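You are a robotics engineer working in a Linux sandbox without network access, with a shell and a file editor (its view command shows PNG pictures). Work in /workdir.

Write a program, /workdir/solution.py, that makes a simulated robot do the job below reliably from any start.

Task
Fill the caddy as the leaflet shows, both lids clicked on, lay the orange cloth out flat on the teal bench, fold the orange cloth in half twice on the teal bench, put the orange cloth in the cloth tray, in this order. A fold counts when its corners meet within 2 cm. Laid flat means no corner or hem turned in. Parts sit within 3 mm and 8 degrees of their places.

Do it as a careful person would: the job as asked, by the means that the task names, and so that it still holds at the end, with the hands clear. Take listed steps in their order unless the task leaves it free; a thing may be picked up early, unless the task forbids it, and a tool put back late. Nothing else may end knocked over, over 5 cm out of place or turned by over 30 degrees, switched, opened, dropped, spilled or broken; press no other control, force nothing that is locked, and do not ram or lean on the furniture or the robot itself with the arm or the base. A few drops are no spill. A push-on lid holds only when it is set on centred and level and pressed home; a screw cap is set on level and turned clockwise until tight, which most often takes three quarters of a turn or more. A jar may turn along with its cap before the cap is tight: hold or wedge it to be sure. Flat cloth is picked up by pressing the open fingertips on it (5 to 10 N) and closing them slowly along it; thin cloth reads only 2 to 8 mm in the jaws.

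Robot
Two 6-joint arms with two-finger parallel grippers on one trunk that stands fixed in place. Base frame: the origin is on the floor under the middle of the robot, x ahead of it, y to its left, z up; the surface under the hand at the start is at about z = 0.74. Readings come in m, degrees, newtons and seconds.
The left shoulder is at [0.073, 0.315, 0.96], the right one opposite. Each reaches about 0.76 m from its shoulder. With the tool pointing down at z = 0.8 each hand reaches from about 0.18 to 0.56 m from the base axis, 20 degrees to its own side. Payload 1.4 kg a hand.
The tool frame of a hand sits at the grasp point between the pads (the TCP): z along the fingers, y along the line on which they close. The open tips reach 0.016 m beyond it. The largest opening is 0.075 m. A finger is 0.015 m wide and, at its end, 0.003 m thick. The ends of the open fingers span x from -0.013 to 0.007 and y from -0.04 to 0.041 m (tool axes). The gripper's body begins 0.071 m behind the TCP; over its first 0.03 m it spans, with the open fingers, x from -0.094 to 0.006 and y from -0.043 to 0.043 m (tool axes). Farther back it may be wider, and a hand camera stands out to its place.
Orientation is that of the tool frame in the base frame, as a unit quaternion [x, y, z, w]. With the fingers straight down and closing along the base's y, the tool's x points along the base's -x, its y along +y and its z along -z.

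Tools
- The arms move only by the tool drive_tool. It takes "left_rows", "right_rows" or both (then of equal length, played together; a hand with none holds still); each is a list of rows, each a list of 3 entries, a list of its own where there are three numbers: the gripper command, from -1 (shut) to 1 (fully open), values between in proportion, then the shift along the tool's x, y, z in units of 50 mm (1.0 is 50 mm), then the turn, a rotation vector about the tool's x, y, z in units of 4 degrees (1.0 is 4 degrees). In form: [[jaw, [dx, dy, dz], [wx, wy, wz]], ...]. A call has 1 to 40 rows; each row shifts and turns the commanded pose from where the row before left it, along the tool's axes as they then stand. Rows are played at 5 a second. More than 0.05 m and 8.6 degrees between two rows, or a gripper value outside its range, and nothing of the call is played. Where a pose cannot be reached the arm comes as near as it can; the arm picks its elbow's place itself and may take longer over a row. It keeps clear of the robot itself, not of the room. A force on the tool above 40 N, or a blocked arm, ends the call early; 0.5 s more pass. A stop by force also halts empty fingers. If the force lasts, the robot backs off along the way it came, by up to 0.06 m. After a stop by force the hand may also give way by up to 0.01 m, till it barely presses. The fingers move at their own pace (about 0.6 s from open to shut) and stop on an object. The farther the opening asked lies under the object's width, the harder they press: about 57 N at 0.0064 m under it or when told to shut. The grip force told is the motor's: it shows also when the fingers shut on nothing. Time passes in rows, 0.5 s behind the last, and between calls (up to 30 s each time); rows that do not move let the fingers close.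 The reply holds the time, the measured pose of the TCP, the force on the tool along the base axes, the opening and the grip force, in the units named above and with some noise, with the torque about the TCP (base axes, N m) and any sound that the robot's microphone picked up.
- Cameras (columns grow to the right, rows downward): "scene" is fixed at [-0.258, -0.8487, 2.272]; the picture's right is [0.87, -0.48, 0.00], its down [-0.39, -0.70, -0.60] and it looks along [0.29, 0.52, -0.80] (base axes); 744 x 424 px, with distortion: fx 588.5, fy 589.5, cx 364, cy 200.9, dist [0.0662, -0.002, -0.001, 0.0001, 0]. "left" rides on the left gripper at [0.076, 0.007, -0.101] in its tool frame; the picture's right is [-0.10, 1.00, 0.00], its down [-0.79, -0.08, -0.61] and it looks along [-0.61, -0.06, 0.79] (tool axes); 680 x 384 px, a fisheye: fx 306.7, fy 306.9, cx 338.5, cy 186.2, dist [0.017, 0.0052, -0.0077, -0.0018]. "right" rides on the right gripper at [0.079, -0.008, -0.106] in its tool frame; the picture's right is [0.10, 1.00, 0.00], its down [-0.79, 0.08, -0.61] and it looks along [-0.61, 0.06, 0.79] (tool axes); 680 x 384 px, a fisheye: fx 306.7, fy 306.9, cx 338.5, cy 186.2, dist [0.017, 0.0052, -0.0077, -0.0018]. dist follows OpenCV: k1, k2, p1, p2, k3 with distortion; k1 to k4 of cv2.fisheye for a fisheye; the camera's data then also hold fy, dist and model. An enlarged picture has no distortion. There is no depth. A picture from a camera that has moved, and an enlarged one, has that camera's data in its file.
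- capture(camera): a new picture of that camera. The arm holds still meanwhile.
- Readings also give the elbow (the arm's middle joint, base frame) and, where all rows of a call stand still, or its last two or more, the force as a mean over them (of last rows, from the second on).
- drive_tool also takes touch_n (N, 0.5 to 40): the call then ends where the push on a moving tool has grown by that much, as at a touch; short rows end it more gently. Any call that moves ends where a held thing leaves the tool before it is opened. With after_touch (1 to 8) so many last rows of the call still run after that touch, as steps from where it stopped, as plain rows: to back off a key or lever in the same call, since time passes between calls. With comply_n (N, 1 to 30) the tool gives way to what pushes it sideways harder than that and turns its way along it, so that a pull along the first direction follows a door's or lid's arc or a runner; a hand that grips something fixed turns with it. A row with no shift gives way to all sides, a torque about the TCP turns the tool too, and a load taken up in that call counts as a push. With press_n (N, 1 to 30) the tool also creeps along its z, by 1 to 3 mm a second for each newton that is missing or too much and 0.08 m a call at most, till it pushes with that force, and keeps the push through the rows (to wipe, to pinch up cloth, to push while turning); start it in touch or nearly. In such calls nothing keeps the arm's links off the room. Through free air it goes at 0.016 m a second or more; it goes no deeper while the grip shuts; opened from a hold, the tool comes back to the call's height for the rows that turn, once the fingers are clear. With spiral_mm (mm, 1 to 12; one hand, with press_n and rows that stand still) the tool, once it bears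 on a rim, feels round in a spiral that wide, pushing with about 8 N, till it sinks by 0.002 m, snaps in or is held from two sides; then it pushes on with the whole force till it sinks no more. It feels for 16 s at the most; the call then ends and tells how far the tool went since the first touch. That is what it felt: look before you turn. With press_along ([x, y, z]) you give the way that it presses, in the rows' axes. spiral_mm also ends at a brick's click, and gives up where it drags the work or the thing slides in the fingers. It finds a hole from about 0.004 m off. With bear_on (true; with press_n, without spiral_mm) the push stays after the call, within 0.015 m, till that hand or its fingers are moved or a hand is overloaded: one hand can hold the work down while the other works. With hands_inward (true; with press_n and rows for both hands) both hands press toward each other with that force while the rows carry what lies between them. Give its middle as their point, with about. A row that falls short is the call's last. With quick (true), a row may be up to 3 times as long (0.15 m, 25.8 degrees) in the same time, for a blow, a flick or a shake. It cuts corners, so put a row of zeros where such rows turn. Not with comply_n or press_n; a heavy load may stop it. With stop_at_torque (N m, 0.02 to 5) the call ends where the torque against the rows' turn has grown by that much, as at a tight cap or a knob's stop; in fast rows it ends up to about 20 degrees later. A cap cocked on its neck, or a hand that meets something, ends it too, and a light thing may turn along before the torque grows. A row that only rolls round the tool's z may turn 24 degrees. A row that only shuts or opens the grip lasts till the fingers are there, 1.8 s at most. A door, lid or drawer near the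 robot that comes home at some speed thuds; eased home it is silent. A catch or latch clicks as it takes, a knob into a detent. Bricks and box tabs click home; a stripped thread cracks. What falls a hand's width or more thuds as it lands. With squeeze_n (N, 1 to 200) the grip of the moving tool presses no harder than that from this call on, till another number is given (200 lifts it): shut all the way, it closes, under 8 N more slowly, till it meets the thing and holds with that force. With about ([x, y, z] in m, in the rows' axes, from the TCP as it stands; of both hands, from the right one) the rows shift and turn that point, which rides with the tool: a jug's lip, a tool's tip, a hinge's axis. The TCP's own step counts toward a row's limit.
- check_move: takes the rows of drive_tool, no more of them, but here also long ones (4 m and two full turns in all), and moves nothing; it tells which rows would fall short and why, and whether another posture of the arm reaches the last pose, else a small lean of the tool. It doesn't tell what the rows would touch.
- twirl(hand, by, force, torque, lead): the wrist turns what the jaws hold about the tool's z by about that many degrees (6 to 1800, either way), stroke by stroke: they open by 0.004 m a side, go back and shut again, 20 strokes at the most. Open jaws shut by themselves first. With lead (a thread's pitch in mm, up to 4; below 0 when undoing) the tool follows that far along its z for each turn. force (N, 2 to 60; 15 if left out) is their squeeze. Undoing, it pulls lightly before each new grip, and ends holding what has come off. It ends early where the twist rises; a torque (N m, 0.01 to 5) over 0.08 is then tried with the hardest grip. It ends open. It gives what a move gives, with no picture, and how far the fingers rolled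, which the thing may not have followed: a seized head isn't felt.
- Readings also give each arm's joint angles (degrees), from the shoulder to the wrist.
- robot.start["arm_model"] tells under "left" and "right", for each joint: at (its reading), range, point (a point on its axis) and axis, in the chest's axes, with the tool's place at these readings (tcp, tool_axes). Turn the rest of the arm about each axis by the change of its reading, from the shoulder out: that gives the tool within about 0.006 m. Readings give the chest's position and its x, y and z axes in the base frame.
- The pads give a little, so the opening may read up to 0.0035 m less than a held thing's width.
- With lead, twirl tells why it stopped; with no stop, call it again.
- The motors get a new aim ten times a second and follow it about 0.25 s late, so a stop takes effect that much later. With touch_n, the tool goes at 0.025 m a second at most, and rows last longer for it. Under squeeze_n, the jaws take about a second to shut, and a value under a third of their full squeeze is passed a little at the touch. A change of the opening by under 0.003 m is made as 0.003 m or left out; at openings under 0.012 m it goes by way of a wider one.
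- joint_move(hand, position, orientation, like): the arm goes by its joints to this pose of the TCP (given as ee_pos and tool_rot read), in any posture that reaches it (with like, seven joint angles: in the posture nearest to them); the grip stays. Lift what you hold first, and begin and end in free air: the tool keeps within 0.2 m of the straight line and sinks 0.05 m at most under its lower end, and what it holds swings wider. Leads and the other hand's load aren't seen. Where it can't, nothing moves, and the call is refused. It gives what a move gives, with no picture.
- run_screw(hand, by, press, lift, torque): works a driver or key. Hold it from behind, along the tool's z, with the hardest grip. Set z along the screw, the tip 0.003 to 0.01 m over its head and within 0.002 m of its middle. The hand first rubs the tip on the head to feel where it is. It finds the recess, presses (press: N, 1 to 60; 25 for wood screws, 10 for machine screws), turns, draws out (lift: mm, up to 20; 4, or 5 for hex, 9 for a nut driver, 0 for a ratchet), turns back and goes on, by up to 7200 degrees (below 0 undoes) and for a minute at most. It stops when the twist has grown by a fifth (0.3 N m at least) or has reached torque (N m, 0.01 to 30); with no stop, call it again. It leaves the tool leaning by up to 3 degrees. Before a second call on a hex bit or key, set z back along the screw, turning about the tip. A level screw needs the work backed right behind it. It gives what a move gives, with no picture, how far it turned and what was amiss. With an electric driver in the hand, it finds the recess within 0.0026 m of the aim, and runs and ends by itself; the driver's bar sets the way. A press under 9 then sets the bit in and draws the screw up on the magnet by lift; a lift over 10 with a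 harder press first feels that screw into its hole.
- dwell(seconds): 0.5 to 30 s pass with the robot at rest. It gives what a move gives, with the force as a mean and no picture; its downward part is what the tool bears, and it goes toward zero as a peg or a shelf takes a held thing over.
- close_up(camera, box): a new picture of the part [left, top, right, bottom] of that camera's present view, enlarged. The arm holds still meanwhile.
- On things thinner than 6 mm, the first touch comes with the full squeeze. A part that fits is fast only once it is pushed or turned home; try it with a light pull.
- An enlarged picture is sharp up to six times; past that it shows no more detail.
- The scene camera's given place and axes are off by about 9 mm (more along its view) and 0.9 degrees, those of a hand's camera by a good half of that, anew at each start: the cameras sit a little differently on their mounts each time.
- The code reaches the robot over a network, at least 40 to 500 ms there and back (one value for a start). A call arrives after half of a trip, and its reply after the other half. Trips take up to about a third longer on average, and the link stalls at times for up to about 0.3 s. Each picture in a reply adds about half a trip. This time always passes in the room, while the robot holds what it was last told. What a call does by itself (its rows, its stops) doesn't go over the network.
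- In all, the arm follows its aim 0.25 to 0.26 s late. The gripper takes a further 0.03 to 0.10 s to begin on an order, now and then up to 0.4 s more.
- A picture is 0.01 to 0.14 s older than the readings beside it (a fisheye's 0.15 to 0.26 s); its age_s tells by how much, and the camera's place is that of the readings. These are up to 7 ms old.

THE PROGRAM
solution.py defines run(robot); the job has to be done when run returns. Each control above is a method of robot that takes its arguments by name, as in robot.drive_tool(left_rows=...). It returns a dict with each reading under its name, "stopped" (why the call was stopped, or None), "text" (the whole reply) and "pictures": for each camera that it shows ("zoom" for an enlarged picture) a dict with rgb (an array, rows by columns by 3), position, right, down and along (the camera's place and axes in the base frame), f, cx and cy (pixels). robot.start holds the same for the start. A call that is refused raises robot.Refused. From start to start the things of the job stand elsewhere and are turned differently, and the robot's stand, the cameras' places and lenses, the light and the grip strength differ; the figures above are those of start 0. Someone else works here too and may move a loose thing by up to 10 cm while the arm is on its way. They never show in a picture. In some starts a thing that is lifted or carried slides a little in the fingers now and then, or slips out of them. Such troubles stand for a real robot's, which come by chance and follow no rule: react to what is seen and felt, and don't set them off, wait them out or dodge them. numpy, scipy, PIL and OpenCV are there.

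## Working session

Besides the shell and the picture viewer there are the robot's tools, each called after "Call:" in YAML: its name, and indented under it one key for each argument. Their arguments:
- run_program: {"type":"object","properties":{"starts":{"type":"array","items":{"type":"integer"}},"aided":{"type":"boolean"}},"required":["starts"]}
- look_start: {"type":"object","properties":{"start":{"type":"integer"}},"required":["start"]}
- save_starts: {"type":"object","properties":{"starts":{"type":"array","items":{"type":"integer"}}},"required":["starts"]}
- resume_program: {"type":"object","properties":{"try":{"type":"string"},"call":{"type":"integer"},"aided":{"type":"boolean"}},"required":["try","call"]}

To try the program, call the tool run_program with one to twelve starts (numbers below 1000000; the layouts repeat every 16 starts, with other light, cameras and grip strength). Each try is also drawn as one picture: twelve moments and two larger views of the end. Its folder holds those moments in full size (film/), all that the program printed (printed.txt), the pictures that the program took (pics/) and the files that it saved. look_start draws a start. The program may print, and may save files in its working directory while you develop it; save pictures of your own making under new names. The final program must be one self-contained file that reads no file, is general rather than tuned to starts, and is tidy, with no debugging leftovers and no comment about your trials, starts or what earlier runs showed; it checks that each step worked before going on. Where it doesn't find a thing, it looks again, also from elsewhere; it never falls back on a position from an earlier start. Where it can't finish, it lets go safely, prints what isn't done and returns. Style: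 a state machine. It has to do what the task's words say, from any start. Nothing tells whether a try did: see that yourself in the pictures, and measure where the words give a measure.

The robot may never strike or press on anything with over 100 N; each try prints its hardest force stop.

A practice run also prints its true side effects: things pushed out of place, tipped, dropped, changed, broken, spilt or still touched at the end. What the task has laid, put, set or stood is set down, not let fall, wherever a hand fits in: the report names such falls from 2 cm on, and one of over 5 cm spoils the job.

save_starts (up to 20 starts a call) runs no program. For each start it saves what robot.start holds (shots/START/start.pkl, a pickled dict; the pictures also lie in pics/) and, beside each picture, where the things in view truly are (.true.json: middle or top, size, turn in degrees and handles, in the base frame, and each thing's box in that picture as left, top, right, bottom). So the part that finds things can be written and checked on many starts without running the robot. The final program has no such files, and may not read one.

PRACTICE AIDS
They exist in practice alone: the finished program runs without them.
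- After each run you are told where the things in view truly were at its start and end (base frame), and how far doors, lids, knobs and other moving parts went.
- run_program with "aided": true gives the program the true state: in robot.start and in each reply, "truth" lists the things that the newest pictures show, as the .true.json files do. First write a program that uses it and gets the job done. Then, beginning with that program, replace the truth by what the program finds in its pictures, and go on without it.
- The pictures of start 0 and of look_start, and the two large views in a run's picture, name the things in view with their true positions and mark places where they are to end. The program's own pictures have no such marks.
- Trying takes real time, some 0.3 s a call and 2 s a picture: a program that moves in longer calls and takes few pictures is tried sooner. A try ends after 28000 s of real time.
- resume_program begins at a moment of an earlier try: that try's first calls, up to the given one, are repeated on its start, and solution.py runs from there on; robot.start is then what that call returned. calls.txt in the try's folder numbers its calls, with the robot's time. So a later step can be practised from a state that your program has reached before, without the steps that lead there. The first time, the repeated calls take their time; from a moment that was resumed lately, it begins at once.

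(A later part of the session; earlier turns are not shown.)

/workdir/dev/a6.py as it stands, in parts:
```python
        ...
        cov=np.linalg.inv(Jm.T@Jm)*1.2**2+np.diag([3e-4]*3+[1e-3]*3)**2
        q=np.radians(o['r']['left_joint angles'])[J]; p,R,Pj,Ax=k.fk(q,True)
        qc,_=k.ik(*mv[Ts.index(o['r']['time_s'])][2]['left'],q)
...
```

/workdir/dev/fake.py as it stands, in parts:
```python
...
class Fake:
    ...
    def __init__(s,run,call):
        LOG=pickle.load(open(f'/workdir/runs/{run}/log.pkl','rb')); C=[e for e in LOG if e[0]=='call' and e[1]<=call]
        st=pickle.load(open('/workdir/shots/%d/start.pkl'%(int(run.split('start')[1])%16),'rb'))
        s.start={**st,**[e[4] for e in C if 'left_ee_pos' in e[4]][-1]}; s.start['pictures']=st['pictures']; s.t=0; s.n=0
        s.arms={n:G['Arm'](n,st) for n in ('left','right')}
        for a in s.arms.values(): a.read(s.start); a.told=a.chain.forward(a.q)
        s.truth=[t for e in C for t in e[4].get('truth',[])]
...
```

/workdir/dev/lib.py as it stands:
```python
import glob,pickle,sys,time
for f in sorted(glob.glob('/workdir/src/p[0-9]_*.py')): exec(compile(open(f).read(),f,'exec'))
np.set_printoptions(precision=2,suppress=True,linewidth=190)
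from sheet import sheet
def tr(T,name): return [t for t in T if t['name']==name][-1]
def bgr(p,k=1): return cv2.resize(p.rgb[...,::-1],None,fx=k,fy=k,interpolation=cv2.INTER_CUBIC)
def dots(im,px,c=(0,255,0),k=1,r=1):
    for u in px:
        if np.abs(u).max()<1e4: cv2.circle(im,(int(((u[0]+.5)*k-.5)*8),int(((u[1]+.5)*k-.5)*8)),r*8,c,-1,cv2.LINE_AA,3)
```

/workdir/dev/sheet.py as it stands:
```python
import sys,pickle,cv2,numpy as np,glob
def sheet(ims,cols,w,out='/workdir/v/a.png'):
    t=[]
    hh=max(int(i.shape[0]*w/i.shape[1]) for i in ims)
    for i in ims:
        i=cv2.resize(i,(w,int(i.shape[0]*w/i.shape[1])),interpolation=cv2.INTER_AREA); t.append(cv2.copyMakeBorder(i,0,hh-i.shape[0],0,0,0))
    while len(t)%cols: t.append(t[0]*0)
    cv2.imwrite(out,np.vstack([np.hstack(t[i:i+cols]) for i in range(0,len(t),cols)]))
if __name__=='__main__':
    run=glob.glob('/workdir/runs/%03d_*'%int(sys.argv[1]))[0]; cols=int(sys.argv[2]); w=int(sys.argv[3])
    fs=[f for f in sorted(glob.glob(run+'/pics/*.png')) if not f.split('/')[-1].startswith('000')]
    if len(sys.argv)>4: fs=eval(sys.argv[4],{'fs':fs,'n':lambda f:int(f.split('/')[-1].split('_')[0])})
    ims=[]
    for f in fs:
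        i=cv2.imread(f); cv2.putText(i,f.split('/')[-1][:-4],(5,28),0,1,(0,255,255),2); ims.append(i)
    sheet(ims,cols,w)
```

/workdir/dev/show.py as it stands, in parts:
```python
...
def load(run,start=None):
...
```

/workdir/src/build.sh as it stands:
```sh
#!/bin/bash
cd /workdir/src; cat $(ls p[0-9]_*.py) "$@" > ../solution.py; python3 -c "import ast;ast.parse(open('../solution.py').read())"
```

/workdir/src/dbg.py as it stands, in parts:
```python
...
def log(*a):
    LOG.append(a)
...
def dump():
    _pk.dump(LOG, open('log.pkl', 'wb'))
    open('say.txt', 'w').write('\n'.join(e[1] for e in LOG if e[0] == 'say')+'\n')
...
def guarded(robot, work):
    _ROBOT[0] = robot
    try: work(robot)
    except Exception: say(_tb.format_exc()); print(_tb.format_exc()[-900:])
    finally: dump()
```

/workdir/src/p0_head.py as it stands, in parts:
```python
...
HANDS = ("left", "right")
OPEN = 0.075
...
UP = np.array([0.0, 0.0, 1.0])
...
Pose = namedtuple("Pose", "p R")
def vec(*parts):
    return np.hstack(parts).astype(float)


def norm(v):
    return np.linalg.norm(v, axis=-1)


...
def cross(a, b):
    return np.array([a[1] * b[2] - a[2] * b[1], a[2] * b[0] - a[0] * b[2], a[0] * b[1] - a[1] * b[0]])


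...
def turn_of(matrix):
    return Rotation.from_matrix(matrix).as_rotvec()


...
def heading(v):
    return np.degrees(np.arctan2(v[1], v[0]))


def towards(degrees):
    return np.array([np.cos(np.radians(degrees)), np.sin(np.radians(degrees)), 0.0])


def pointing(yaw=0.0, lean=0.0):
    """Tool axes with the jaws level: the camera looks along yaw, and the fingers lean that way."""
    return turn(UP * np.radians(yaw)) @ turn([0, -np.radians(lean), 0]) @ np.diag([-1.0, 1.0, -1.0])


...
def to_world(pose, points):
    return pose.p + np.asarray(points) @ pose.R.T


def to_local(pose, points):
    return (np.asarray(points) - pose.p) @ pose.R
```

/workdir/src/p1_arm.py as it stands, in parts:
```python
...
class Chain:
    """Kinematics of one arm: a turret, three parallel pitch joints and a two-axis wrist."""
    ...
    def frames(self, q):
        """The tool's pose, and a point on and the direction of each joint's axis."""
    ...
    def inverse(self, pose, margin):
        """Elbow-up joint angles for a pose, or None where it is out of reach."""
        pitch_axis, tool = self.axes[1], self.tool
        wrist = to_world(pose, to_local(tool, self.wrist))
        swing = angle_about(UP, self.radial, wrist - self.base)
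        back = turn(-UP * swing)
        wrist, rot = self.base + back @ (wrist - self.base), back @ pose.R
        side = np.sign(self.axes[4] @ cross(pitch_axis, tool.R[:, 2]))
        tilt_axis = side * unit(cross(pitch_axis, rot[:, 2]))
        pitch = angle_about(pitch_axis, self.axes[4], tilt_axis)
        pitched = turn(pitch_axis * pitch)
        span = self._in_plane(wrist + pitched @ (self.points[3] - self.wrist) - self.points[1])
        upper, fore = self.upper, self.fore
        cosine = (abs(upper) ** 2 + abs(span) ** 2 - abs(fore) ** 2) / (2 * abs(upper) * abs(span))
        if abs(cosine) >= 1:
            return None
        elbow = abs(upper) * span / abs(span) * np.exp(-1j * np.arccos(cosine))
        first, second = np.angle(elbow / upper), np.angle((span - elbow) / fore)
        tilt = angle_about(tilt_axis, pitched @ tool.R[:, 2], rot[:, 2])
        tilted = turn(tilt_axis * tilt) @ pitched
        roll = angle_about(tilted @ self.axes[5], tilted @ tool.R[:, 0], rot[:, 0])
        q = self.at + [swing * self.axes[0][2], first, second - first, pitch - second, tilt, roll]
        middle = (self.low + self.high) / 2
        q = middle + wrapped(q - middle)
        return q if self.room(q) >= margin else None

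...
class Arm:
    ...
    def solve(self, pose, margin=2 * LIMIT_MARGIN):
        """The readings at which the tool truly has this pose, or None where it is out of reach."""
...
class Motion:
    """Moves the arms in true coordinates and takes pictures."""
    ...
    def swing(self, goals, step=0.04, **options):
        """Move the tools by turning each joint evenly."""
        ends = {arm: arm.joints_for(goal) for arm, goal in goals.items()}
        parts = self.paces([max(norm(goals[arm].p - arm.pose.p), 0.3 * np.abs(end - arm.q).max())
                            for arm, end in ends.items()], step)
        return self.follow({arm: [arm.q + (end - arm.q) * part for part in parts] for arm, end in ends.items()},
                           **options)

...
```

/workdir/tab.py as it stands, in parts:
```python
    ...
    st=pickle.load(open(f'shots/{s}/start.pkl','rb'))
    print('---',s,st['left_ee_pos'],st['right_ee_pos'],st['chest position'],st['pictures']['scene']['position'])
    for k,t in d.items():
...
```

Call:
run_program:
  starts: [0,2,4,8,12,15]
  aided: true

```text
start 0: the program ran to its end; ended at 71 s after 34 calls; force stops 0; side effects: none; picture: runs/018_start0/film.png
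truly, at the start (base frame, m): blue pump dispenser middle [0.301, 0.291, 0.777], turned 115.0 degrees; white swab tube middle [0.367, 0.352, 0.779], turned 116.0 degrees; yellow cleaner dropper middle [0.385, 0.423, 0.785], turned -160.0 degrees; red dust blower middle [0.371, 0.285, 0.79], turned 88.0 degrees; steel dispenser lid middle [0.235, 0.328, 0.747], turned -95.0 degrees; green tube lid middle [0.36, 0.19, 0.747], turned -172.0 degrees; orange cloth middle [0.378, -0.047, 0.756], its own corners [[0.403, -0.012, 0.741], [0.451, -0.062, 0.741], [0.28, -0.117, 0.741], [0.263, 0.033, 0.743]], 31% lying open; teal bench top [0.49, 0.1, 0.74], turned -90.0 degrees; cloth tray top [0.385, -0.3, 0.744], turned -90.0 degrees; cleaning caddy middle [0.485, 0.36, 0.753], turned -90.0 degrees; cloth tray middle [0.385, -0.3, 0.752], turned -90.0 degrees
truly, at the end (base frame, m): blue pump dispenser middle [0.301, 0.291, 0.777], turned 115.0 degrees; white swab tube middle [0.367, 0.352, 0.779], turned 116.0 degrees; yellow cleaner dropper middle [0.385, 0.423, 0.785], turned -160.0 degrees; red dust blower middle [0.371, 0.285, 0.79], turned 88.0 degrees; steel dispenser lid middle [0.235, 0.328, 0.747], turned -95.0 degrees; green tube lid middle [0.36, 0.19, 0.747], turned -172.0 degrees; orange cloth middle [0.378, -0.047, 0.756], its own corners [[0.403, -0.012, 0.741], [0.451, -0.062, 0.741], [0.28, -0.117, 0.741], [0.263, 0.033, 0.743]], 31% lying open; teal bench top [0.49, 0.1, 0.74], turned -90.0 degrees; cloth tray top [0.385, -0.3, 0.744], turned -90.0 degrees; cloth tray middle [0.385, -0.3, 0.752], turned -90.0 degrees; cleaning caddy middle [0.485, 0.36, 0.753], turned -90.0 degrees
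Traceback (most recent call last):
  File "solution.py", line 977, in guarded
    try: work(robot)
         ~~~~^^^^^^^
  File "solution.py", line 1092, in work
    o,q=see(m,site(m),'heap'); spread(m,o,q,-1); checkpoint(m)
                               ~~~~~~^^^^^^^^^^
  File "solution.py", line 1063, in spread
    pinch(m,{arm:(c+inward(outline,c)*.018,y) for arm,c,y in zip((L,R),(a,b),yaws)},.05,6,10)
    ~~~~~^^^^^^^^^^^^^^^^^^^^^^^^^^^^^^^^^^^^^^^^^^^^^^^^^^^^^^^^^^^^^^^^^^^^^^^^^^^^^^^^^^^^
  File "solution.py", line 992, in pinch
    m.travel({a:shifted(g,UP*.04) for a,g in goals.items()},height=.86,jaws=opening)
    ~~~~~~~~^^^^^^^^^^^^^^^^^^^^^^^^^^^^^^^^^^^^^^^^^^^^^^^^^^^^^^^^^^^^^^^^^^^^^^^^
  File "solution.py", line 861, in travel
    raise Trouble(f"a move was stopped: {self.reply['stopped']}")
<run_path>.Trouble: a move was stopped: None

start 2: the program ran to its end; ended at 71 s after 35 calls; force stops 0; side effects: none; picture: runs/018_start2/film.png
truly, at the start (base frame, m): blue pump dispenser middle [0.413, 0.322, 0.777], turned -68.0 degrees; white swab tube middle [0.389, 0.248, 0.779], turned -22.0 degrees; yellow cleaner dropper middle [0.452, 0.469, 0.785], turned -152.0 degrees; red dust blower middle [0.48, 0.157, 0.79], turned -32.0 degrees; steel dispenser lid middle [0.352, 0.42, 0.747], turned -159.0 degrees; green tube lid middle [0.309, 0.345, 0.747], turned 142.0 degrees; orange cloth middle [0.433, -0.058, 0.758], its own corners [[0.456, -0.034, 0.741], [0.484, -0.102, 0.741], [0.317, -0.062, 0.741], [0.383, 0.083, 0.742]], 31% lying open; teal bench top [0.54, 0.05, 0.74], turned -90.0 degrees; cloth tray top [0.435, -0.35, 0.744], turned -90.0 degrees; cleaning caddy middle [0.535, 0.31, 0.753], turned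 -90.0 degrees; cloth tray middle [0.435, -0.35, 0.752], turned -90.0 degrees; leaflet middle [0.71, 0.327, 0.873], turned -91.0 degrees
truly, at the end (base frame, m): blue pump dispenser middle [0.413, 0.322, 0.777], turned -68.0 degrees; white swab tube middle [0.389, 0.248, 0.779], turned -22.0 degrees; yellow cleaner dropper middle [0.452, 0.469, 0.785], turned -152.0 degrees; red dust blower middle [0.48, 0.157, 0.79], turned -32.0 degrees; steel dispenser lid middle [0.352, 0.42, 0.747], turned -159.0 degrees; green tube lid middle [0.309, 0.345, 0.747], turned 142.0 degrees; orange cloth middle [0.433, -0.058, 0.758], its own corners [[0.456, -0.034, 0.741], [0.484, -0.102, 0.741], [0.317, -0.062, 0.741], [0.383, 0.083, 0.742]], 31% lying open; teal bench top [0.54, 0.05, 0.74], turned -90.0 degrees; cloth tray top [0.435, -0.35, 0.744], turned -90.0 degrees; cloth tray middle [0.435, -0.35, 0.752], turned -90.0 degrees; cleaning caddy middle [0.535, 0.31, 0.753], turned -90.0 degrees
Traceback (most recent call last):
  File "solution.py", line 977, in guarded
    try: work(robot)
         ~~~~^^^^^^^
  File "solution.py", line 1092, in work
    o,q=see(m,site(m),'heap'); spread(m,o,q,-1); checkpoint(m)
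        ~~~^^^^^^^^^^^^^^^^^^
  File "solution.py", line 1040, in see
    m.travel({a:watch(m,a,target+vec(0,.05*s,0)) for a,s in ((m.left,1),(m.right,-1))},height=.88,rest=1,jaws=OPEN)
    ~~~~~~~~^^^^^^^^^^^^^^^^^^^^^^^^^^^^^^^^^^^^^^^^^^^^^^^^^^^^^^^^^^^^^^^^^^^^^^^^^^^^^^^^^^^^^^^^^^^^^^^^^^^^^^^
  File "solution.py", line 861, in travel
    raise Trouble(f"a move was stopped: {self.reply['stopped']}")
<run_path>.Trouble: a move was stopped: None

start 4: the program ran to its end; ended at 74 s after 34 calls; force stops 0; side effects: none; picture: runs/018_start4/film.png
truly, at the start (base frame, m): blue pump dispenser middle [0.353, 0.221, 0.777], turned -99.0 degrees; white swab tube middle [0.337, 0.405, 0.779], turned -62.0 degrees; yellow cleaner dropper middle [0.336, 0.497, 0.785], turned -129.0 degrees; red dust blower middle [0.235, 0.38, 0.79], turned -4.0 degrees; steel dispenser lid middle [0.251, 0.295, 0.747], turned -146.0 degrees; green tube lid middle [0.488, 0.452, 0.747], turned 153.0 degrees; orange cloth middle [0.409, -0.073, 0.757], its own corners [[0.433, -0.067, 0.741], [0.447, -0.13, 0.74], [0.293, -0.056, 0.741], [0.367, 0.072, 0.742]], 31% lying open; teal bench top [0.49, 0.05, 0.74], turned -90.0 degrees; cloth tray top [0.385, -0.35, 0.744], turned -90.0 degrees; cleaning caddy middle [0.485, 0.31, 0.753], turned -90.0 degrees; cloth tray middle [0.385, -0.35, 0.752], turned -90.0 degrees; leaflet middle [0.649, 0.372, 0.873], turned -93.0 degrees
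truly, at the end (base frame, m): blue pump dispenser middle [0.353, 0.221, 0.777], turned -99.0 degrees; white swab tube middle [0.337, 0.405, 0.779], turned -62.0 degrees; yellow cleaner dropper middle [0.336, 0.497, 0.785], turned -129.0 degrees; red dust blower middle [0.235, 0.38, 0.79], turned -4.0 degrees; steel dispenser lid middle [0.251, 0.295, 0.747], turned -146.0 degrees; green tube lid middle [0.488, 0.452, 0.747], turned 153.0 degrees; orange cloth middle [0.409, -0.073, 0.757], its own corners [[0.433, -0.067, 0.741], [0.447, -0.13, 0.74], [0.293, -0.056, 0.741], [0.367, 0.072, 0.742]], 31% lying open; teal bench top [0.49, 0.05, 0.74], turned -90.0 degrees; cloth tray top [0.385, -0.35, 0.744], turned -90.0 degrees; cloth tray middle [0.385, -0.35, 0.752], turned -90.0 degrees; cleaning caddy middle [0.485, 0.31, 0.753], turned -90.0 degrees; leaflet middle [0.649, 0.372, 0.873], turned -93.0 degrees
Traceback (most recent call last):
  File "solution.py", line 977, in guarded
    try: work(robot)
         ~~~~^^^^^^^
  File "solution.py", line 1092, in work
    o,q=see(m,site(m),'heap'); spread(m,o,q,-1); checkpoint(m)
                               ~~~~~~^^^^^^^^^^
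  File "solution.py", line 1063, in spread
    pinch(m,{arm:(c+inward(outline,c)*.018,y) for arm,c,y in zip((L,R),(a,b),yaws)},.05,6,10)
    ~~~~~^^^^^^^^^^^^^^^^^^^^^^^^^^^^^^^^^^^^^^^^^^^^^^^^^^^^^^^^^^^^^^^^^^^^^^^^^^^^^^^^^^^^
  File "solution.py", line 992, in pinch
    m.travel({a:shifted(g,UP*.04) for a,g in goals.items()},height=.86,jaws=opening)
    ~~~~~~~~^^^^^^^^^^^^^^^^^^^^^^^^^^^^^^^^^^^^^^^^^^^^^^^^^^^^^^^^^^^^^^^^^^^^^^^^
  File "solution.py", line 861, in travel
    raise Trouble(f"a move was stopped: {self.reply['stopped']}")
<run_path>.Trouble: a move was stopped: None

start 8: the program ran to its end; ended at 74 s after 38 calls; force stops 0; side effects: none; picture: runs/018_start8/film.png
truly, at the start (base frame, m): blue pump dispenser middle [0.388, 0.235, 0.777], turned -68.0 degrees; white swab tube middle [0.254, 0.307, 0.779], turned 134.0 degrees; yellow cleaner dropper middle [0.346, 0.366, 0.785], turned -122.0 degrees; red dust blower middle [0.467, 0.152, 0.79], turned 127.0 degrees; steel dispenser lid middle [0.299, 0.154, 0.747], turned 71.0 degrees; green tube lid middle [0.482, 0.479, 0.747], turned 112.0 degrees; orange cloth middle [0.379, -0.032, 0.758], its own corners [[0.409, -0.001, 0.741], [0.431, -0.084, 0.74], [0.26, -0.059, 0.741], [0.309, 0.101, 0.743]], 31% lying open; teal bench top [0.49, 0.05, 0.74], turned -90.0 degrees; cloth tray top [0.385, -0.35, 0.744], turned -90.0 degrees; cleaning caddy middle [0.485, 0.31, 0.753], turned -90.0 degrees; cloth tray middle [0.385, -0.35, 0.752], turned -90.0 degrees; leaflet middle [0.674, 0.42, 0.873], turned -92.0 degrees
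truly, at the end (base frame, m): blue pump dispenser middle [0.388, 0.235, 0.777], turned -68.0 degrees; white swab tube middle [0.254, 0.307, 0.779], turned 134.0 degrees; yellow cleaner dropper middle [0.346, 0.366, 0.785], turned -122.0 degrees; red dust blower middle [0.467, 0.152, 0.79], turned 127.0 degrees; steel dispenser lid middle [0.299, 0.154, 0.747], turned 71.0 degrees; orange cloth middle [0.379, -0.032, 0.758], its own corners [[0.409, -0.001, 0.741], [0.431, -0.084, 0.74], [0.26, -0.059, 0.741], [0.309, 0.101, 0.743]], 31% lying open; teal bench top [0.49, 0.05, 0.74], turned -90.0 degrees; cloth tray top [0.385, -0.35, 0.744], turned -90.0 degrees; cloth tray middle [0.385, -0.35, 0.752], turned -90.0 degrees; cleaning caddy middle [0.485, 0.31, 0.753], turned -90.0 degrees
Traceback (most recent call last):
  File "solution.py", line 977, in guarded
    try: work(robot)
         ~~~~^^^^^^^
  File "solution.py", line 1092, in work
    o,q=see(m,site(m),'heap'); spread(m,o,q,-1); checkpoint(m)
                               ~~~~~~^^^^^^^^^^
  File "solution.py", line 1063, in spread
    pinch(m,{arm:(c+inward(outline,c)*.018,y) for arm,c,y in zip((L,R),(a,b),yaws)},.05,6,10)
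    ~~~~~^^^^^^^^^^^^^^^^^^^^^^^^^^^^^^^^^^^^^^^^^^^^^^^^^^^^^^^^^^^^^^^^^^^^^^^^^^^^^^^^^^^^
  File "solution.py", line 992, in pinch
    m.travel({a:shifted(g,UP*.04) for a,g in goals.items()},height=.86,jaws=opening)
    ~~~~~~~~^^^^^^^^^^^^^^^^^^^^^^^^^^^^^^^^^^^^^^^^^^^^^^^^^^^^^^^^^^^^^^^^^^^^^^^^
  File "solution.py", line 861, in travel
    raise Trouble(f"a move was stopped: {self.reply['stopped']}")
<run_path>.Trouble: a move was stopped: None

start 12: the program ran to its end; ended at 63 s after 36 calls; force stops 0; side effects: none; picture: runs/018_start12/film.png
truly, at the start (base frame, m): blue pump dispenser middle [0.287, 0.403, 0.777], turned 1.0 degrees; white swab tube middle [0.476, 0.091, 0.779], turned -144.0 degrees; yellow cleaner dropper middle [0.287, 0.254, 0.785], turned 0.0 degrees; red dust blower middle [0.446, 0.199, 0.79], turned -69.0 degrees; steel dispenser lid middle [0.358, 0.328, 0.747], turned -155.0 degrees; green tube lid middle [0.465, 0.405, 0.747], turned 152.0 degrees; orange cloth middle [0.415, -0.126, 0.756], its own corners [[0.437, -0.106, 0.749], [0.487, -0.173, 0.74], [0.288, -0.174, 0.741], [0.343, 0.011, 0.742]], 33% lying open; teal bench top [0.54, 0.0, 0.74], turned -90.0 degrees; cloth tray top [0.435, -0.4, 0.744], turned -90.0 degrees; cleaning caddy middle [0.535, 0.26, 0.753], turned -90.0 degrees; cloth tray middle [0.435, -0.4, 0.752], turned -90.0 degrees
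truly, at the end (base frame, m): blue pump dispenser middle [0.287, 0.403, 0.777], turned 1.0 degrees; white swab tube middle [0.476, 0.091, 0.779], turned -144.0 degrees; yellow cleaner dropper middle [0.287, 0.254, 0.785], turned 0.0 degrees; red dust blower middle [0.446, 0.199, 0.79], turned -69.0 degrees; steel dispenser lid middle [0.358, 0.328, 0.747], turned -155.0 degrees; green tube lid middle [0.465, 0.405, 0.747], turned 152.0 degrees; orange cloth middle [0.415, -0.126, 0.756], its own corners [[0.437, -0.106, 0.749], [0.487, -0.173, 0.74], [0.288, -0.174, 0.741], [0.343, 0.011, 0.742]], 33% lying open; teal bench top [0.54, 0.0, 0.74], turned -90.0 degrees; cloth tray top [0.435, -0.4, 0.744], turned -90.0 degrees; cloth tray middle [0.435, -0.4, 0.752], turned -90.0 degrees; cleaning caddy middle [0.535, 0.26, 0.753], turned -90.0 degrees
Traceback (most recent call last):
  File "solution.py", line 977, in guarded
    try: work(robot)
         ~~~~^^^^^^^
  File "solution.py", line 1092, in work
    o,q=see(m,site(m),'heap'); spread(m,o,q,-1); checkpoint(m)
                               ~~~~~~^^^^^^^^^^
  File "solution.py", line 1063, in spread
    pinch(m,{arm:(c+inward(outline,c)*.018,y) for arm,c,y in zip((L,R),(a,b),yaws)},.05,6,10)
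    ~~~~~^^^^^^^^^^^^^^^^^^^^^^^^^^^^^^^^^^^^^^^^^^^^^^^^^^^^^^^^^^^^^^^^^^^^^^^^^^^^^^^^^^^^
  File "solution.py", line 992, in pinch
    m.travel({a:shifted(g,UP*.04) for a,g in goals.items()},height=.86,jaws=opening)
    ~~~~~~~~^^^^^^^^^^^^^^^^^^^^^^^^^^^^^^^^^^^^^^^^^^^^^^^^^^^^^^^^^^^^^^^^^^^^^^^^
  File "solution.py", line 861, in travel
    raise Trouble(f"a move was stopped: {self.reply['stopped']}")
<run_path>.Trouble: a move was stopped: None

start 15: the program ran to its end; ended at 63 s after 33 calls; force stops 0; side effects: none; picture: runs/018_start15/film.png
truly, at the start (base frame, m): blue pump dispenser middle [0.392, 0.356, 0.777], turned -26.0 degrees; white swab tube middle [0.351, 0.418, 0.779], turned 91.0 degrees; yellow cleaner dropper middle [0.483, 0.571, 0.785], turned 5.0 degrees; red dust blower middle [0.448, 0.204, 0.79], turned -113.0 degrees; steel dispenser lid middle [0.279, 0.338, 0.747], turned -62.0 degrees; green tube lid middle [0.328, 0.493, 0.747], turned 177.0 degrees; orange cloth middle [0.458, -0.008, 0.756], its own corners [[0.499, 0.055, 0.741], [0.535, -0.02, 0.741], [0.359, -0.071, 0.741], [0.341, 0.103, 0.743]], 34% lying open; teal bench top [0.49, 0.1, 0.74], turned -90.0 degrees; cloth tray top [0.385, -0.3, 0.744], turned -90.0 degrees; cleaning caddy middle [0.485, 0.36, 0.753], turned -90.0 degrees; cloth tray middle [0.385, -0.3, 0.752], turned -90.0 degrees; leaflet middle [0.68, 0.434, 0.873], turned -91.0 degrees
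truly, at the end (base frame, m): blue pump dispenser middle [0.392, 0.356, 0.777], turned -26.0 degrees; white swab tube middle [0.351, 0.418, 0.779], turned 91.0 degrees; yellow cleaner dropper middle [0.483, 0.571, 0.785], turned 5.0 degrees; red dust blower middle [0.448, 0.204, 0.79], turned -113.0 degrees; steel dispenser lid middle [0.279, 0.338, 0.747], turned -62.0 degrees; green tube lid middle [0.328, 0.493, 0.747], turned 177.0 degrees; orange cloth middle [0.458, -0.008, 0.756], its own corners [[0.499, 0.055, 0.741], [0.535, -0.02, 0.741], [0.359, -0.071, 0.741], [0.341, 0.103, 0.743]], 34% lying open; teal bench top [0.49, 0.1, 0.74], turned -90.0 degrees; cloth tray top [0.385, -0.3, 0.744], turned -90.0 degrees; cloth tray middle [0.385, -0.3, 0.752], turned -90.0 degrees; cleaning caddy middle [0.485, 0.36, 0.753], turned -90.0 degrees
Traceback (most recent call last):
  File "solution.py", line 977, in guarded
    try: work(robot)
         ~~~~^^^^^^^
  File "solution.py", line 1092, in work
    o,q=see(m,site(m),'heap'); spread(m,o,q,-1); checkpoint(m)
                               ~~~~~~^^^^^^^^^^
  File "solution.py", line 1063, in spread
    pinch(m,{arm:(c+inward(outline,c)*.018,y) for arm,c,y in zip((L,R),(a,b),yaws)},.05,6,10)
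    ~~~~~^^^^^^^^^^^^^^^^^^^^^^^^^^^^^^^^^^^^^^^^^^^^^^^^^^^^^^^^^^^^^^^^^^^^^^^^^^^^^^^^^^^^
  File "solution.py", line 992, in pinch
    m.travel({a:shifted(g,UP*.04) for a,g in goals.items()},height=.86,jaws=opening)
    ~~~~~~~~^^^^^^^^^^^^^^^^^^^^^^^^^^^^^^^^^^^^^^^^^^^^^^^^^^^^^^^^^^^^^^^^^^^^^^^^
  File "solution.py", line 861, in travel
    raise Trouble(f"a move was stopped: {self.reply['stopped']}")
<run_path>.Trouble: a move was stopped: None
```

```bash
cd /workdir/runs; ls -d 018* 019* 02* 2>/dev/null; for d in 018_*; do echo == $d; grep -v checkpoint $d/say.txt | grep -v '^  half' | cut -c1-170; done
```

```text
018_start0
018_start12
018_start15
018_start2
018_start4
018_start8
== 018_start0
heap 33 open 0.3100 top 0.7970 [[407, -10, 741], [455, -60, 741], [284, -115, 741], [267, 35, 743]]
  area 0.36 sides [178. 174. 118. 190.]
Traceback (most recent call last):
  File "solution.py", line 977, in guarded
    try: work(robot)
         ~~~~^^^^^^^
  File "solution.py", line 1092, in work
  File "solution.py", line 1063, in spread
    pinch(m,{arm:(c+inward(outline,c)*.018,y) for arm,c,y in zip((L,R),(a,b),yaws)},.05,6,10)
    ~~~~~^^^^^^^^^^^^^^^^^^^^^^^^^^^^^^^^^^^^^^^^^^^^^^^^^^^^^^^^^^^^^^^^^^^^^^^^^^^^^^^^^^^^
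  File "solution.py", line 992, in pinch
    m.travel({a:shifted(g,UP*.04) for a,g in goals.items()},height=.86,jaws=opening)
    ~~~~~~~~^^^^^^^^^^^^^^^^^^^^^^^^^^^^^^^^^^^^^^^^^^^^^^^^^^^^^^^^^^^^^^^^^^^^^^^^
  File "solution.py", line 861, in travel
    raise Trouble(f"a move was stopped: {self.reply['stopped']}")
<run_path>.Trouble: a move was stopped: None

== 018_start12
heap 35 open 0.3300 top 0.8070 [[428, -109, 749], [478, -176, 740], [279, -177, 741], [334, 8, 742]]
  area 0.39 sides [203. 200.  89. 210.]
Traceback (most recent call last):
  File "solution.py", line 977, in guarded
    try: work(robot)
         ~~~~^^^^^^^
  File "solution.py", line 1092, in work
  File "solution.py", line 1063, in spread
    pinch(m,{arm:(c+inward(outline,c)*.018,y) for arm,c,y in zip((L,R),(a,b),yaws)},.05,6,10)
    ~~~~~^^^^^^^^^^^^^^^^^^^^^^^^^^^^^^^^^^^^^^^^^^^^^^^^^^^^^^^^^^^^^^^^^^^^^^^^^^^^^^^^^^^^
  File "solution.py", line 992, in pinch
    m.travel({a:shifted(g,UP*.04) for a,g in goals.items()},height=.86,jaws=opening)
    ~~~~~~~~^^^^^^^^^^^^^^^^^^^^^^^^^^^^^^^^^^^^^^^^^^^^^^^^^^^^^^^^^^^^^^^^^^^^^^^^
  File "solution.py", line 861, in travel
    raise Trouble(f"a move was stopped: {self.reply['stopped']}")
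<run_path>.Trouble: a move was stopped: None

== 018_start15
heap 32 open 0.3400 top 0.8000 [[488, 58, 741], [524, -17, 741], [348, -68, 741], [330, 106, 743]]
  area 0.42 sides [189. 211.  94. 193.]
Traceback (most recent call last):
  File "solution.py", line 977, in guarded
    try: work(robot)
         ~~~~^^^^^^^
  File "solution.py", line 1092, in work
  File "solution.py", line 1063, in spread
    pinch(m,{arm:(c+inward(outline,c)*.018,y) for arm,c,y in zip((L,R),(a,b),yaws)},.05,6,10)
    ~~~~~^^^^^^^^^^^^^^^^^^^^^^^^^^^^^^^^^^^^^^^^^^^^^^^^^^^^^^^^^^^^^^^^^^^^^^^^^^^^^^^^^^^^
  File "solution.py", line 992, in pinch
    m.travel({a:shifted(g,UP*.04) for a,g in goals.items()},height=.86,jaws=opening)
    ~~~~~~~~^^^^^^^^^^^^^^^^^^^^^^^^^^^^^^^^^^^^^^^^^^^^^^^^^^^^^^^^^^^^^^^^^^^^^^^^
  File "solution.py", line 861, in travel
    raise Trouble(f"a move was stopped: {self.reply['stopped']}")
<run_path>.Trouble: a move was stopped: None

== 018_start2
Traceback (most recent call last):
  File "solution.py", line 977, in guarded
    try: work(robot)
         ~~~~^^^^^^^
  File "solution.py", line 1092, in work
  File "solution.py", line 1040, in see
    m.travel({a:watch(m,a,target+vec(0,.05*s,0)) for a,s in ((m.left,1),(m.right,-1))},height=.88,rest=1,jaws=OPEN)
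    ~~~~~~~~^^^^^^^^^^^^^^^^^^^^^^^^^^^^^^^^^^^^^^^^^^^^^^^^^^^^^^^^^^^^^^^^^^^^^^^^^^^^^^^^^^^^^^^^^^^^^^^^^^^^^^^
  File "solution.py", line 861, in travel
    raise Trouble(f"a move was stopped: {self.reply['stopped']}")
<run_path>.Trouble: a move was stopped: None

== 018_start4
heap 33 open 0.3100 top 0.8060 [[433, -68, 741], [447, -131, 740], [293, -57, 741], [367, 71, 742]]
  area 0.37 sides [184. 180. 104. 189.]
Traceback (most recent call last):
  File "solution.py", line 977, in guarded
    try: work(robot)
         ~~~~^^^^^^^
  File "solution.py", line 1092, in work
  File "solution.py", line 1063, in spread
    pinch(m,{arm:(c+inward(outline,c)*.018,y) for arm,c,y in zip((L,R),(a,b),yaws)},.05,6,10)
    ~~~~~^^^^^^^^^^^^^^^^^^^^^^^^^^^^^^^^^^^^^^^^^^^^^^^^^^^^^^^^^^^^^^^^^^^^^^^^^^^^^^^^^^^^
  File "solution.py", line 992, in pinch
    m.travel({a:shifted(g,UP*.04) for a,g in goals.items()},height=.86,jaws=opening)
    ~~~~~~~~^^^^^^^^^^^^^^^^^^^^^^^^^^^^^^^^^^^^^^^^^^^^^^^^^^^^^^^^^^^^^^^^^^^^^^^^
  File "solution.py", line 861, in travel
    raise Trouble(f"a move was stopped: {self.reply['stopped']}")
<run_path>.Trouble: a move was stopped: None

== 018_start8
heap 37 open 0.3100 top 0.8050 [[415, -3, 741], [437, -86, 740], [266, -61, 741], [315, 99, 743]]
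  area 0.35 sides [178. 191.  97. 191.]
Traceback (most recent call last):
  File "solution.py", line 977, in guarded
    try: work(robot)
         ~~~~^^^^^^^
  File "solution.py", line 1092, in work
  File "solution.py", line 1063, in spread
    pinch(m,{arm:(c+inward(outline,c)*.018,y) for arm,c,y in zip((L,R),(a,b),yaws)},.05,6,10)
    ~~~~~^^^^^^^^^^^^^^^^^^^^^^^^^^^^^^^^^^^^^^^^^^^^^^^^^^^^^^^^^^^^^^^^^^^^^^^^^^^^^^^^^^^^
  File "solution.py", line 992, in pinch
    m.travel({a:shifted(g,UP*.04) for a,g in goals.items()},height=.86,jaws=opening)
    ~~~~~~~~^^^^^^^^^^^^^^^^^^^^^^^^^^^^^^^^^^^^^^^^^^^^^^^^^^^^^^^^^^^^^^^^^^^^^^^^
  File "solution.py", line 861, in travel
    raise Trouble(f"a move was stopped: {self.reply['stopped']}")
<run_path>.Trouble: a move was stopped: None
```

```bash
cd /workdir/src; sed -i 's/except Exception: say(_tb.format_exc()); print(_tb.format_exc()\[-900:\])/except Exception as e: say("EXC",repr(e),[(f.name,f.lineno) for f in _tb.extract_tb(e.__traceback__)][1:]); print("EXC",repr(e)[:150])/' dbg.py; cd ../dev; python3 - <<'E'
from show import *
for s in (0,2,4,8,12,15):
    LOG=pickle.load(open(f'/workdir/runs/018_start{s}/log.pkl','rb')); e=[e for e in LOG if e[0]=='call'][-1]; r=e[4]
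    t=r['text']; i=t.find('out of reach'); print(s,len(e[3]['left_rows']),t[max(i-90,0):i+260].replace('\n',' '),r['left_ee_pos'],r['right_ee_pos'],r['left_joint angles'],r['right_joint angles'])
E
```

```text
0 6 s: [39.2, 25.3, 0.0, 82.1, 71.0, 89.0, 5.7] left_elbow: [0.163, 0.2159, 1.1989] left hand out of reach, approached as far as the arm can: row 3 (row 3: the arm would meet the other arm; short by 0.034 m and 1.0 degrees) right_ee_pos: [0.3296, -0.1261, 0.921] right_tool_rot: [-0.292, 0.956, -0.008, -0.02] right_force: [2.2, 2.0, 0.4] right_torque: [ [0.3245, 0.0745, 0.9417] [0.3296, -0.1261, 0.921] [39.2, 25.3, 0.0, 82.1, 71.0, 89.0, 5.7] [33.1, 23.8, 0.0, 89.7, 69.0, 90.3, -0.9]
2 13 es: [39.5, 30.8, 0.0, 65.7, 77.5, 89.8, 0.6] left_elbow: [0.1801, 0.201, 1.187] left hand out of reach, approached as far as the arm can: row 12 (row 12: the arm would meet the other arm; short by 0.007 m and 1.0 degrees) right_ee_pos: [0.3599, -0.1226, 0.9828] right_tool_rot: [-0.235, 0.972, 0.02, 0.019] right_force: [-3.4, -3.0, -2.7] right_torqu [0.3575, 0.0534, 0.9753] [0.3599, -0.1226, 0.9828] [39.5, 30.8, 0.0, 65.7, 77.5, 89.8, 0.6] [29.5, 24.6, 0.0, 73.6, 79.1, 88.4, 2.5]
4 7  [33.4, 18.9, 0.0, 91.5, 68.6, 87.1, 4.4] right_elbow: [0.148, -0.242, 1.2099] right hand out of reach, approached as far as the arm can: row 4 (row 4: the arm would meet the other arm; short by 0.02 m and 1.0 degrees) left joints allow a turn about the tool's z of: [0.0, -110.0] right joints allow a turn about the tool's z of: [110.0, -10.0] chest [0.3621, 0.0472, 0.9068] [0.3174, -0.1163, 0.9399] [38.7, 36.9, 0.0, 72.0, 69.2, 88.6, 5.8] [33.4, 18.9, 0.0, 91.5, 68.6, 87.1, 4.4]
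8 6  [30.0, 18.5, 0.0, 86.3, 74.6, 88.9, 1.3] right_elbow: [0.1499, -0.2481, 1.21] right hand out of reach, approached as far as the arm can: row 2 (row 2: the arm would meet the other arm; short by 0.02 m and 1.0 degrees) left joints allow a turn about the tool's z of: [120.0, -110.0] right joints allow a turn about the tool's z of: [120.0, 0.0] chest [0.3364, 0.0618, 0.947] [0.3303, -0.1393, 0.9648] [40.8, 29.4, 0.0, 74.7, 74.2, 91.0, 3.2] [30.0, 18.5, 0.0, 86.3, 74.6, 88.9, 1.3]
12 7 es: [45.6, 34.0, 0.0, 67.0, 73.1, 91.3, 9.4] left_elbow: [0.1768, 0.18, 1.1787] left hand out of reach, approached as far as the arm can: row 4 (row 4: the arm would meet the other arm; short by 0.016 m and 1.0 degrees) right_ee_pos: [0.3328, -0.1635, 0.9145] right_tool_rot: [-0.223, 0.975, 0.011, 0.005] right_force: [3.8, 2.0, -0.5] right_torque:  [0.3382, 0.0112, 0.9476] [0.3328, -0.1635, 0.9145] [45.6, 34.0, 0.0, 67.0, 73.1, 91.3, 9.4] [25.9, 17.6, 0.0, 99.1, 62.5, 88.9, 0.1]
15 6 gles: [36.4, 32.5, 0.0, 61.9, 80.8, 90.1, 3.9] left_elbow: [0.19, 0.204, 1.183] left hand out of reach, approached as far as the arm can: row 1 (row 1: the arm would meet the other arm; short by 0.003 m and 2.0 degrees) right_ee_pos: [0.3384, -0.1021, 1.0094] right_tool_rot: [-0.305, 0.951, 0.022, 0.051] right_force: [-0.2, -1.0, 1.0] right_torque: [0.3701, 0.0682, 0.9806] [0.3384, -0.1021, 1.0094] [36.4, 32.5, 0.0, 61.9, 80.8, 90.1, 3.9] [35.2, 20.1, 0.0, 73.4, 80.2, 89.4, -0.4]
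```

```bash
cd /workdir/src; cat > x4.py <<'E'
def rows_of(track):
    return [[float(2*j/OPEN-1),(to_local(a,b.p)/.05).tolist(),(np.degrees(turn_of(a.R.T@b.R))/4).tolist()] for (a,_),(b,j) in zip(track,track[1:])]
def work(robot):
    m=Motion(robot); L,R=m.arms['left'],m.arms['right']; rng=np.random.default_rng(1); out=[]
    for a in (L,R): a.errors[:]=0
    m.swing({L:Pose(vec(.36,.25,.95),pointing(0,15)),R:Pose(vec(.36,-.25,.95),pointing(0,15))},rest=2)
    n=0
    while n<420:
        c=vec(rng.uniform(.27,.58),rng.uniform(-.15,.15),rng.choice([.77,.8,.9,1.05])); d=towards(90+rng.uniform(-70,70)*rng.random()); dz=rng.choice([0,0,0,.1,-.1,.2,-.2]); jaw=rng.choice([0,.05,.075])
        T={}
        for a,s in ((L,1),(R,-1)):
            rot=pointing(s*rng.uniform(-90,80),rng.choice([0,0,10,20,30,45,60])); T[a]=[]
            for k in range(30):
                p=Pose(c+d*s*(.16-.005*k)+UP*max(dz*s,0),rot)
                if a.solve(p,.02) is None: break
                T[a].append((p,jaw))
        k=min(map(len,T.values()))
        if k<18: continue
        n+=1
        r=robot.check_move(**{a.name+'_rows':rows_of([(a.told,0)]+T[a][:k]) for a in (L,R)})
        out.append(('pair',[[(tuple(p),j) for p,j in T[a][:k]] for a in (L,R)],r['text']))
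    n=0
    while n<300:
        a=(L,R)[n%2]; s=1 if a is L else -1; mode=n%4<2
        rot=pointing(rng.uniform(-120,120),rng.choice([-15,0,0,10,20,30,45])); y=s*rng.uniform(-.15,.6); x=rng.uniform(.18,.34); z=rng.choice([.7,.73,.76,.8,.9,1.0]); T=[]
        for k in range(36):
            p=Pose(vec(x,y,.86-.006*k) if mode else vec(.36-.006*k,y,z),rot)
            q=a.chain.inverse(p,.02)
            if q is None: break
            T.append((p,.05))
        if len(T)<25: continue
        n+=1; o=R if a is L else L
        r=robot.check_move(**{a.name+'_rows':rows_of([(a.told,0)]+T),o.name+'_rows':rows_of([(o.told,0)]+[(Pose(vec(.3,-s*.55,.95),pointing(-s*30,10)),0)]*len(T))})
        out.append((a.name,[(tuple(p),j) for p,j in T],r['text']))
    _pk.dump((out,robot.start['arm_model'],robot.start['chest position']),open('probe.pkl','wb'))
E
./build.sh dbg.py x0.py x4.py
```

```text
(no output)
```

Call:
run_program:
  starts: [4]

```text
start 4: the program ran to its end; ended at 238 s after 721 calls; force stops 0; side effects: none; picture: runs/019_start4/film.png
truly, at the start (base frame, m): blue pump dispenser middle [0.353, 0.221, 0.777], turned -99.0 degrees; white swab tube middle [0.337, 0.405, 0.779], turned -62.0 degrees; yellow cleaner dropper middle [0.336, 0.497, 0.785], turned -129.0 degrees; red dust blower middle [0.235, 0.38, 0.79], turned -4.0 degrees; steel dispenser lid middle [0.251, 0.295, 0.747], turned -146.0 degrees; green tube lid middle [0.488, 0.452, 0.747], turned 153.0 degrees; orange cloth middle [0.409, -0.073, 0.757], its own corners [[0.433, -0.067, 0.741], [0.447, -0.13, 0.74], [0.293, -0.056, 0.741], [0.367, 0.072, 0.742]], 31% lying open; teal bench top [0.49, 0.05, 0.74], turned -90.0 degrees; cloth tray top [0.385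, -0.35, 0.744], turned -90.0 degrees; cleaning caddy middle [0.485, 0.31, 0.753], turned -90.0 degrees; cloth tray middle [0.385, -0.35, 0.752], turned -90.0 degrees; leaflet middle [0.649, 0.372, 0.873], turned -93.0 degrees
truly, at the end (base frame, m): blue pump dispenser middle [0.353, 0.221, 0.777], turned -99.0 degrees; white swab tube middle [0.337, 0.405, 0.779], turned -62.0 degrees; yellow cleaner dropper middle [0.336, 0.497, 0.785], turned -129.0 degrees; red dust blower middle [0.235, 0.38, 0.79], turned -4.0 degrees; steel dispenser lid middle [0.251, 0.295, 0.747], turned -146.0 degrees; green tube lid middle [0.488, 0.452, 0.747], turned 153.0 degrees; orange cloth middle [0.409, -0.073, 0.757], its own corners [[0.433, -0.067, 0.741], [0.447, -0.13, 0.74], [0.293, -0.056, 0.741], [0.367, 0.072, 0.742]], 31% lying open; teal bench top [0.49, 0.05, 0.74], turned -90.0 degrees; cloth tray top [0.385, -0.35, 0.744], turned -90.0 degrees; cloth tray middle [0.385, -0.35, 0.752], turned -90.0 degrees; cleaning caddy middle [0.485, 0.31, 0.753], turned -90.0 degrees; leaflet middle [0.649, 0.372, 0.873], turned -93.0 degrees
```

```bash
cd /workdir/dev; python3 - <<'E'
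import pickle,re,collections
out,_,_=pickle.load(open('/workdir/runs/019_start4/probe.pkl','rb'))
for i in (0,1,430): print(out[i][0],out[i][2][:700],'\n')
print(collections.Counter((o[0],tuple(sorted(set(re.findall(r'would meet ([a-z\' ]+)',o[2]))))) for o in out))
E
```

```text
pair every row is in reach 

pair right hand would fall short: row 17 (row 17: the arm would meet the other arm; short by 0.004 m and 0.0 degrees; another posture of the arm reaches the last pose) 

left left hand would fall short: row 19, 20, 21, 22, 23, 24, 25, 26, 27, 28, 29, 30, 31, 32, 33, 34, 35, 36 (row 19: the arm would meet the robot's body; short by 0.006 m and 0.0 degrees; no clear posture reaches the last pose from here) 

Counter({('pair', ()): 268, ('pair', ('the other arm',)): 116, ('left', ("the robot's body",)): 82, ('right', ("the robot's body",)): 79, ('right', ()): 71, ('left', ()): 68, ('pair', ("the robot's body",)): 31, ('pair', ('the other arm', "the robot's body")): 5})
```

```bash
cd /workdir/dev; cat > cap.py <<'E'
from lib import *
from scipy.optimize import least_squares
out,model,chest=pickle.load(open('/workdir/runs/019_start4/probe.pkl','rb'))
C={n:Chain(model[n],np.array(chest)) for n in HANDS}
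def skel(n,p):
    p=Pose(*p); c=C[n]; q=c.inverse(p,-1); _,pts,_=c.frames(q); w=to_world(p,to_local(c.tool,c.wrist))
    return p,pts[1],pts[2],pts[3],w
print('wrist in tool',to_local(C['left'].tool,C['left'].wrist)*1e3,'j4-wrist',norm(C['left'].wrist-C['left'].points[3]),C['left'].points)
S=[];B=[]
for kind,T,text in out:
    rows=[(int(r),w) for r,w in re.findall(r'\(row (\d+): the arm would meet ([a-z\' ]+)',text)]
    other='fall short' in text and not rows
    if other: continue
    first=min(rows)[0] if rows else None; why=min(rows)[1] if rows else None
    if first==1: continue
    if kind=='pair':
        if why and 'body' in why: continue
        for k,lab in ([(first-2,1),(first-1,-1)] if first else [(len(T[0])-1,1)]): S.append((skel('left',T[0][k][0]),skel('right',T[1][k][0]),lab,T[0][k][1]))
    else:
        for k,lab in ([(first-2,1),(first-1,-1)] if first else [(len(T)-1,1)]): B.append((skel(kind,T[k][0]),lab,kind))
pickle.dump(([(tuple(a[0]),*a[1:]) for a in [s[0] for s in S]],),open('/tmp/x.pkl','wb'))
def arr(K): return [np.array([k[0].p for k in K]),np.array([k[0].R for k in K])]+[np.array([k[i] for k in K]) for i in (1,2,3,4)]
A=[arr([s[i] for s in S]) for i in (0,1)]; lab=np.array([s[2] for s in S])
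def balls(a,x):
    p,R,sh,el,j4,w=a; T=x[:15].reshape(5,3); pts=[p+R@vec(t[0],0,t[1]) for t in T]; rad=list(T[:,2])
    for u,v,r,n in ((w,j4,x[15],3),(j4,el,x[16],8),(el,sh,x[17],6)):
        for f in np.linspace(0,1,n): pts.append(u+(v-u)*f); rad.append(r)
    return np.stack(pts,1),np.array(rad)
def gap(x):
    (a,ra),(b,rb)=balls(A[0],x),balls(A[1],x); return (norm(a[:,:,None]-b[:,None])-ra[:,None]-rb).min((1,2))
x0=vec(0,0,.04,-.02,-.04,.05,-.044,-.09,.06,-.044,-.14,.06,.07,-.11,.04,.05,.045,.045)
r=least_squares(lambda x:vec(np.minimum(gap(x)*lab-.001,0),(x-x0)*.03),x0); g=gap(r.x)
print((r.x*1e3).round(),'\nneg gaps',np.percentile(g[lab<0]*1e3,[0,5,50,95,100]),'pos',np.percentile(g[lab>0]*1e3,[0,2,10,50]))
a=arr([b[0] for b in B]); bl=np.array([b[1] for b in B]); pts,rad=balls(a,r.x)
N=bl<0
print(np.column_stack([a[0][N]*1e3,[[heading(cross(R[:,1],UP)),np.degrees(np.arccos(-R[2,2]))] for R in a[1][N]]]).round()[np.argsort(a[0][N][:,2])][::4].astype(int).tolist())
pickle.dump((a,bl,r.x),open('/tmp/body.pkl','wb'))
E
python3 cap.py
```

```text
wrist in tool [ -44.01   -0.05 -166.34] j4-wrist 0.07394415885845683 [[0.06 0.3  0.92]
 [0.08 0.3  0.96]
 [0.1  0.29 1.22]
 [0.35 0.26 1.2 ]
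 [0.38 0.25 1.13]
 [0.35 0.26 1.09]]
[  63.  -86.   16. -130.    9.   31. -198. -165.   25. -162. -274.   27.  149. -228.   49.   12.  -12.   30.] 
neg gaps [-33.14 -24.24  10.96  52.87 106.2 ] pos [-53.66 -35.25 -18.11  10.53]
[[239, -180, 662, 60, 30], [228, 333, 700, 58, 0], [258, 58, 700, -3, 0], [204, -365, 700, 60, 0], [228, -173, 700, 46, 0], [270, 17, 700, -27, 45], [282, 219, 700, -18, 20], [246, -272, 730, -46, 45], [222, -121, 730, -92, 30], [234, -351, 730, 42, 0], [252, -178, 730, 51, 30], [300, -69, 730, -25, 30], [240, -217, 730, 102, 0], [258, -136, 730, -18, 0], [251, 58, 752, 52, 10], [210, -133, 760, -66, 15], [294, -5, 760, 14, 20], [174, 293, 760, -16, 15], [222, 46, 760, -92, 45], [222, 312, 760, 66, 10], [233, -14, 764, -7, 10], [215, -4, 782, 10, 20], [187, 455, 794, 73, 20], [198, 425, 800, -24, 10], [198, 77, 800, 32, 0], [234, 136, 800, -110, 10], [198, -415, 800, 24, 10], [180, 500, 800, 11, 30], [210, -437, 800, 48, 0], [192, -340, 800, -2, 0], [278, 128, 806, -1, 30], [241, 265, 806, -52, 30], [239, -286, 812, 109, 0], [211, -292, 836, -50, 30], [213, 23, 842, -5, 45], [208, 253, 848, 80, 15], [156, 387, 900, -43, 20]]
```

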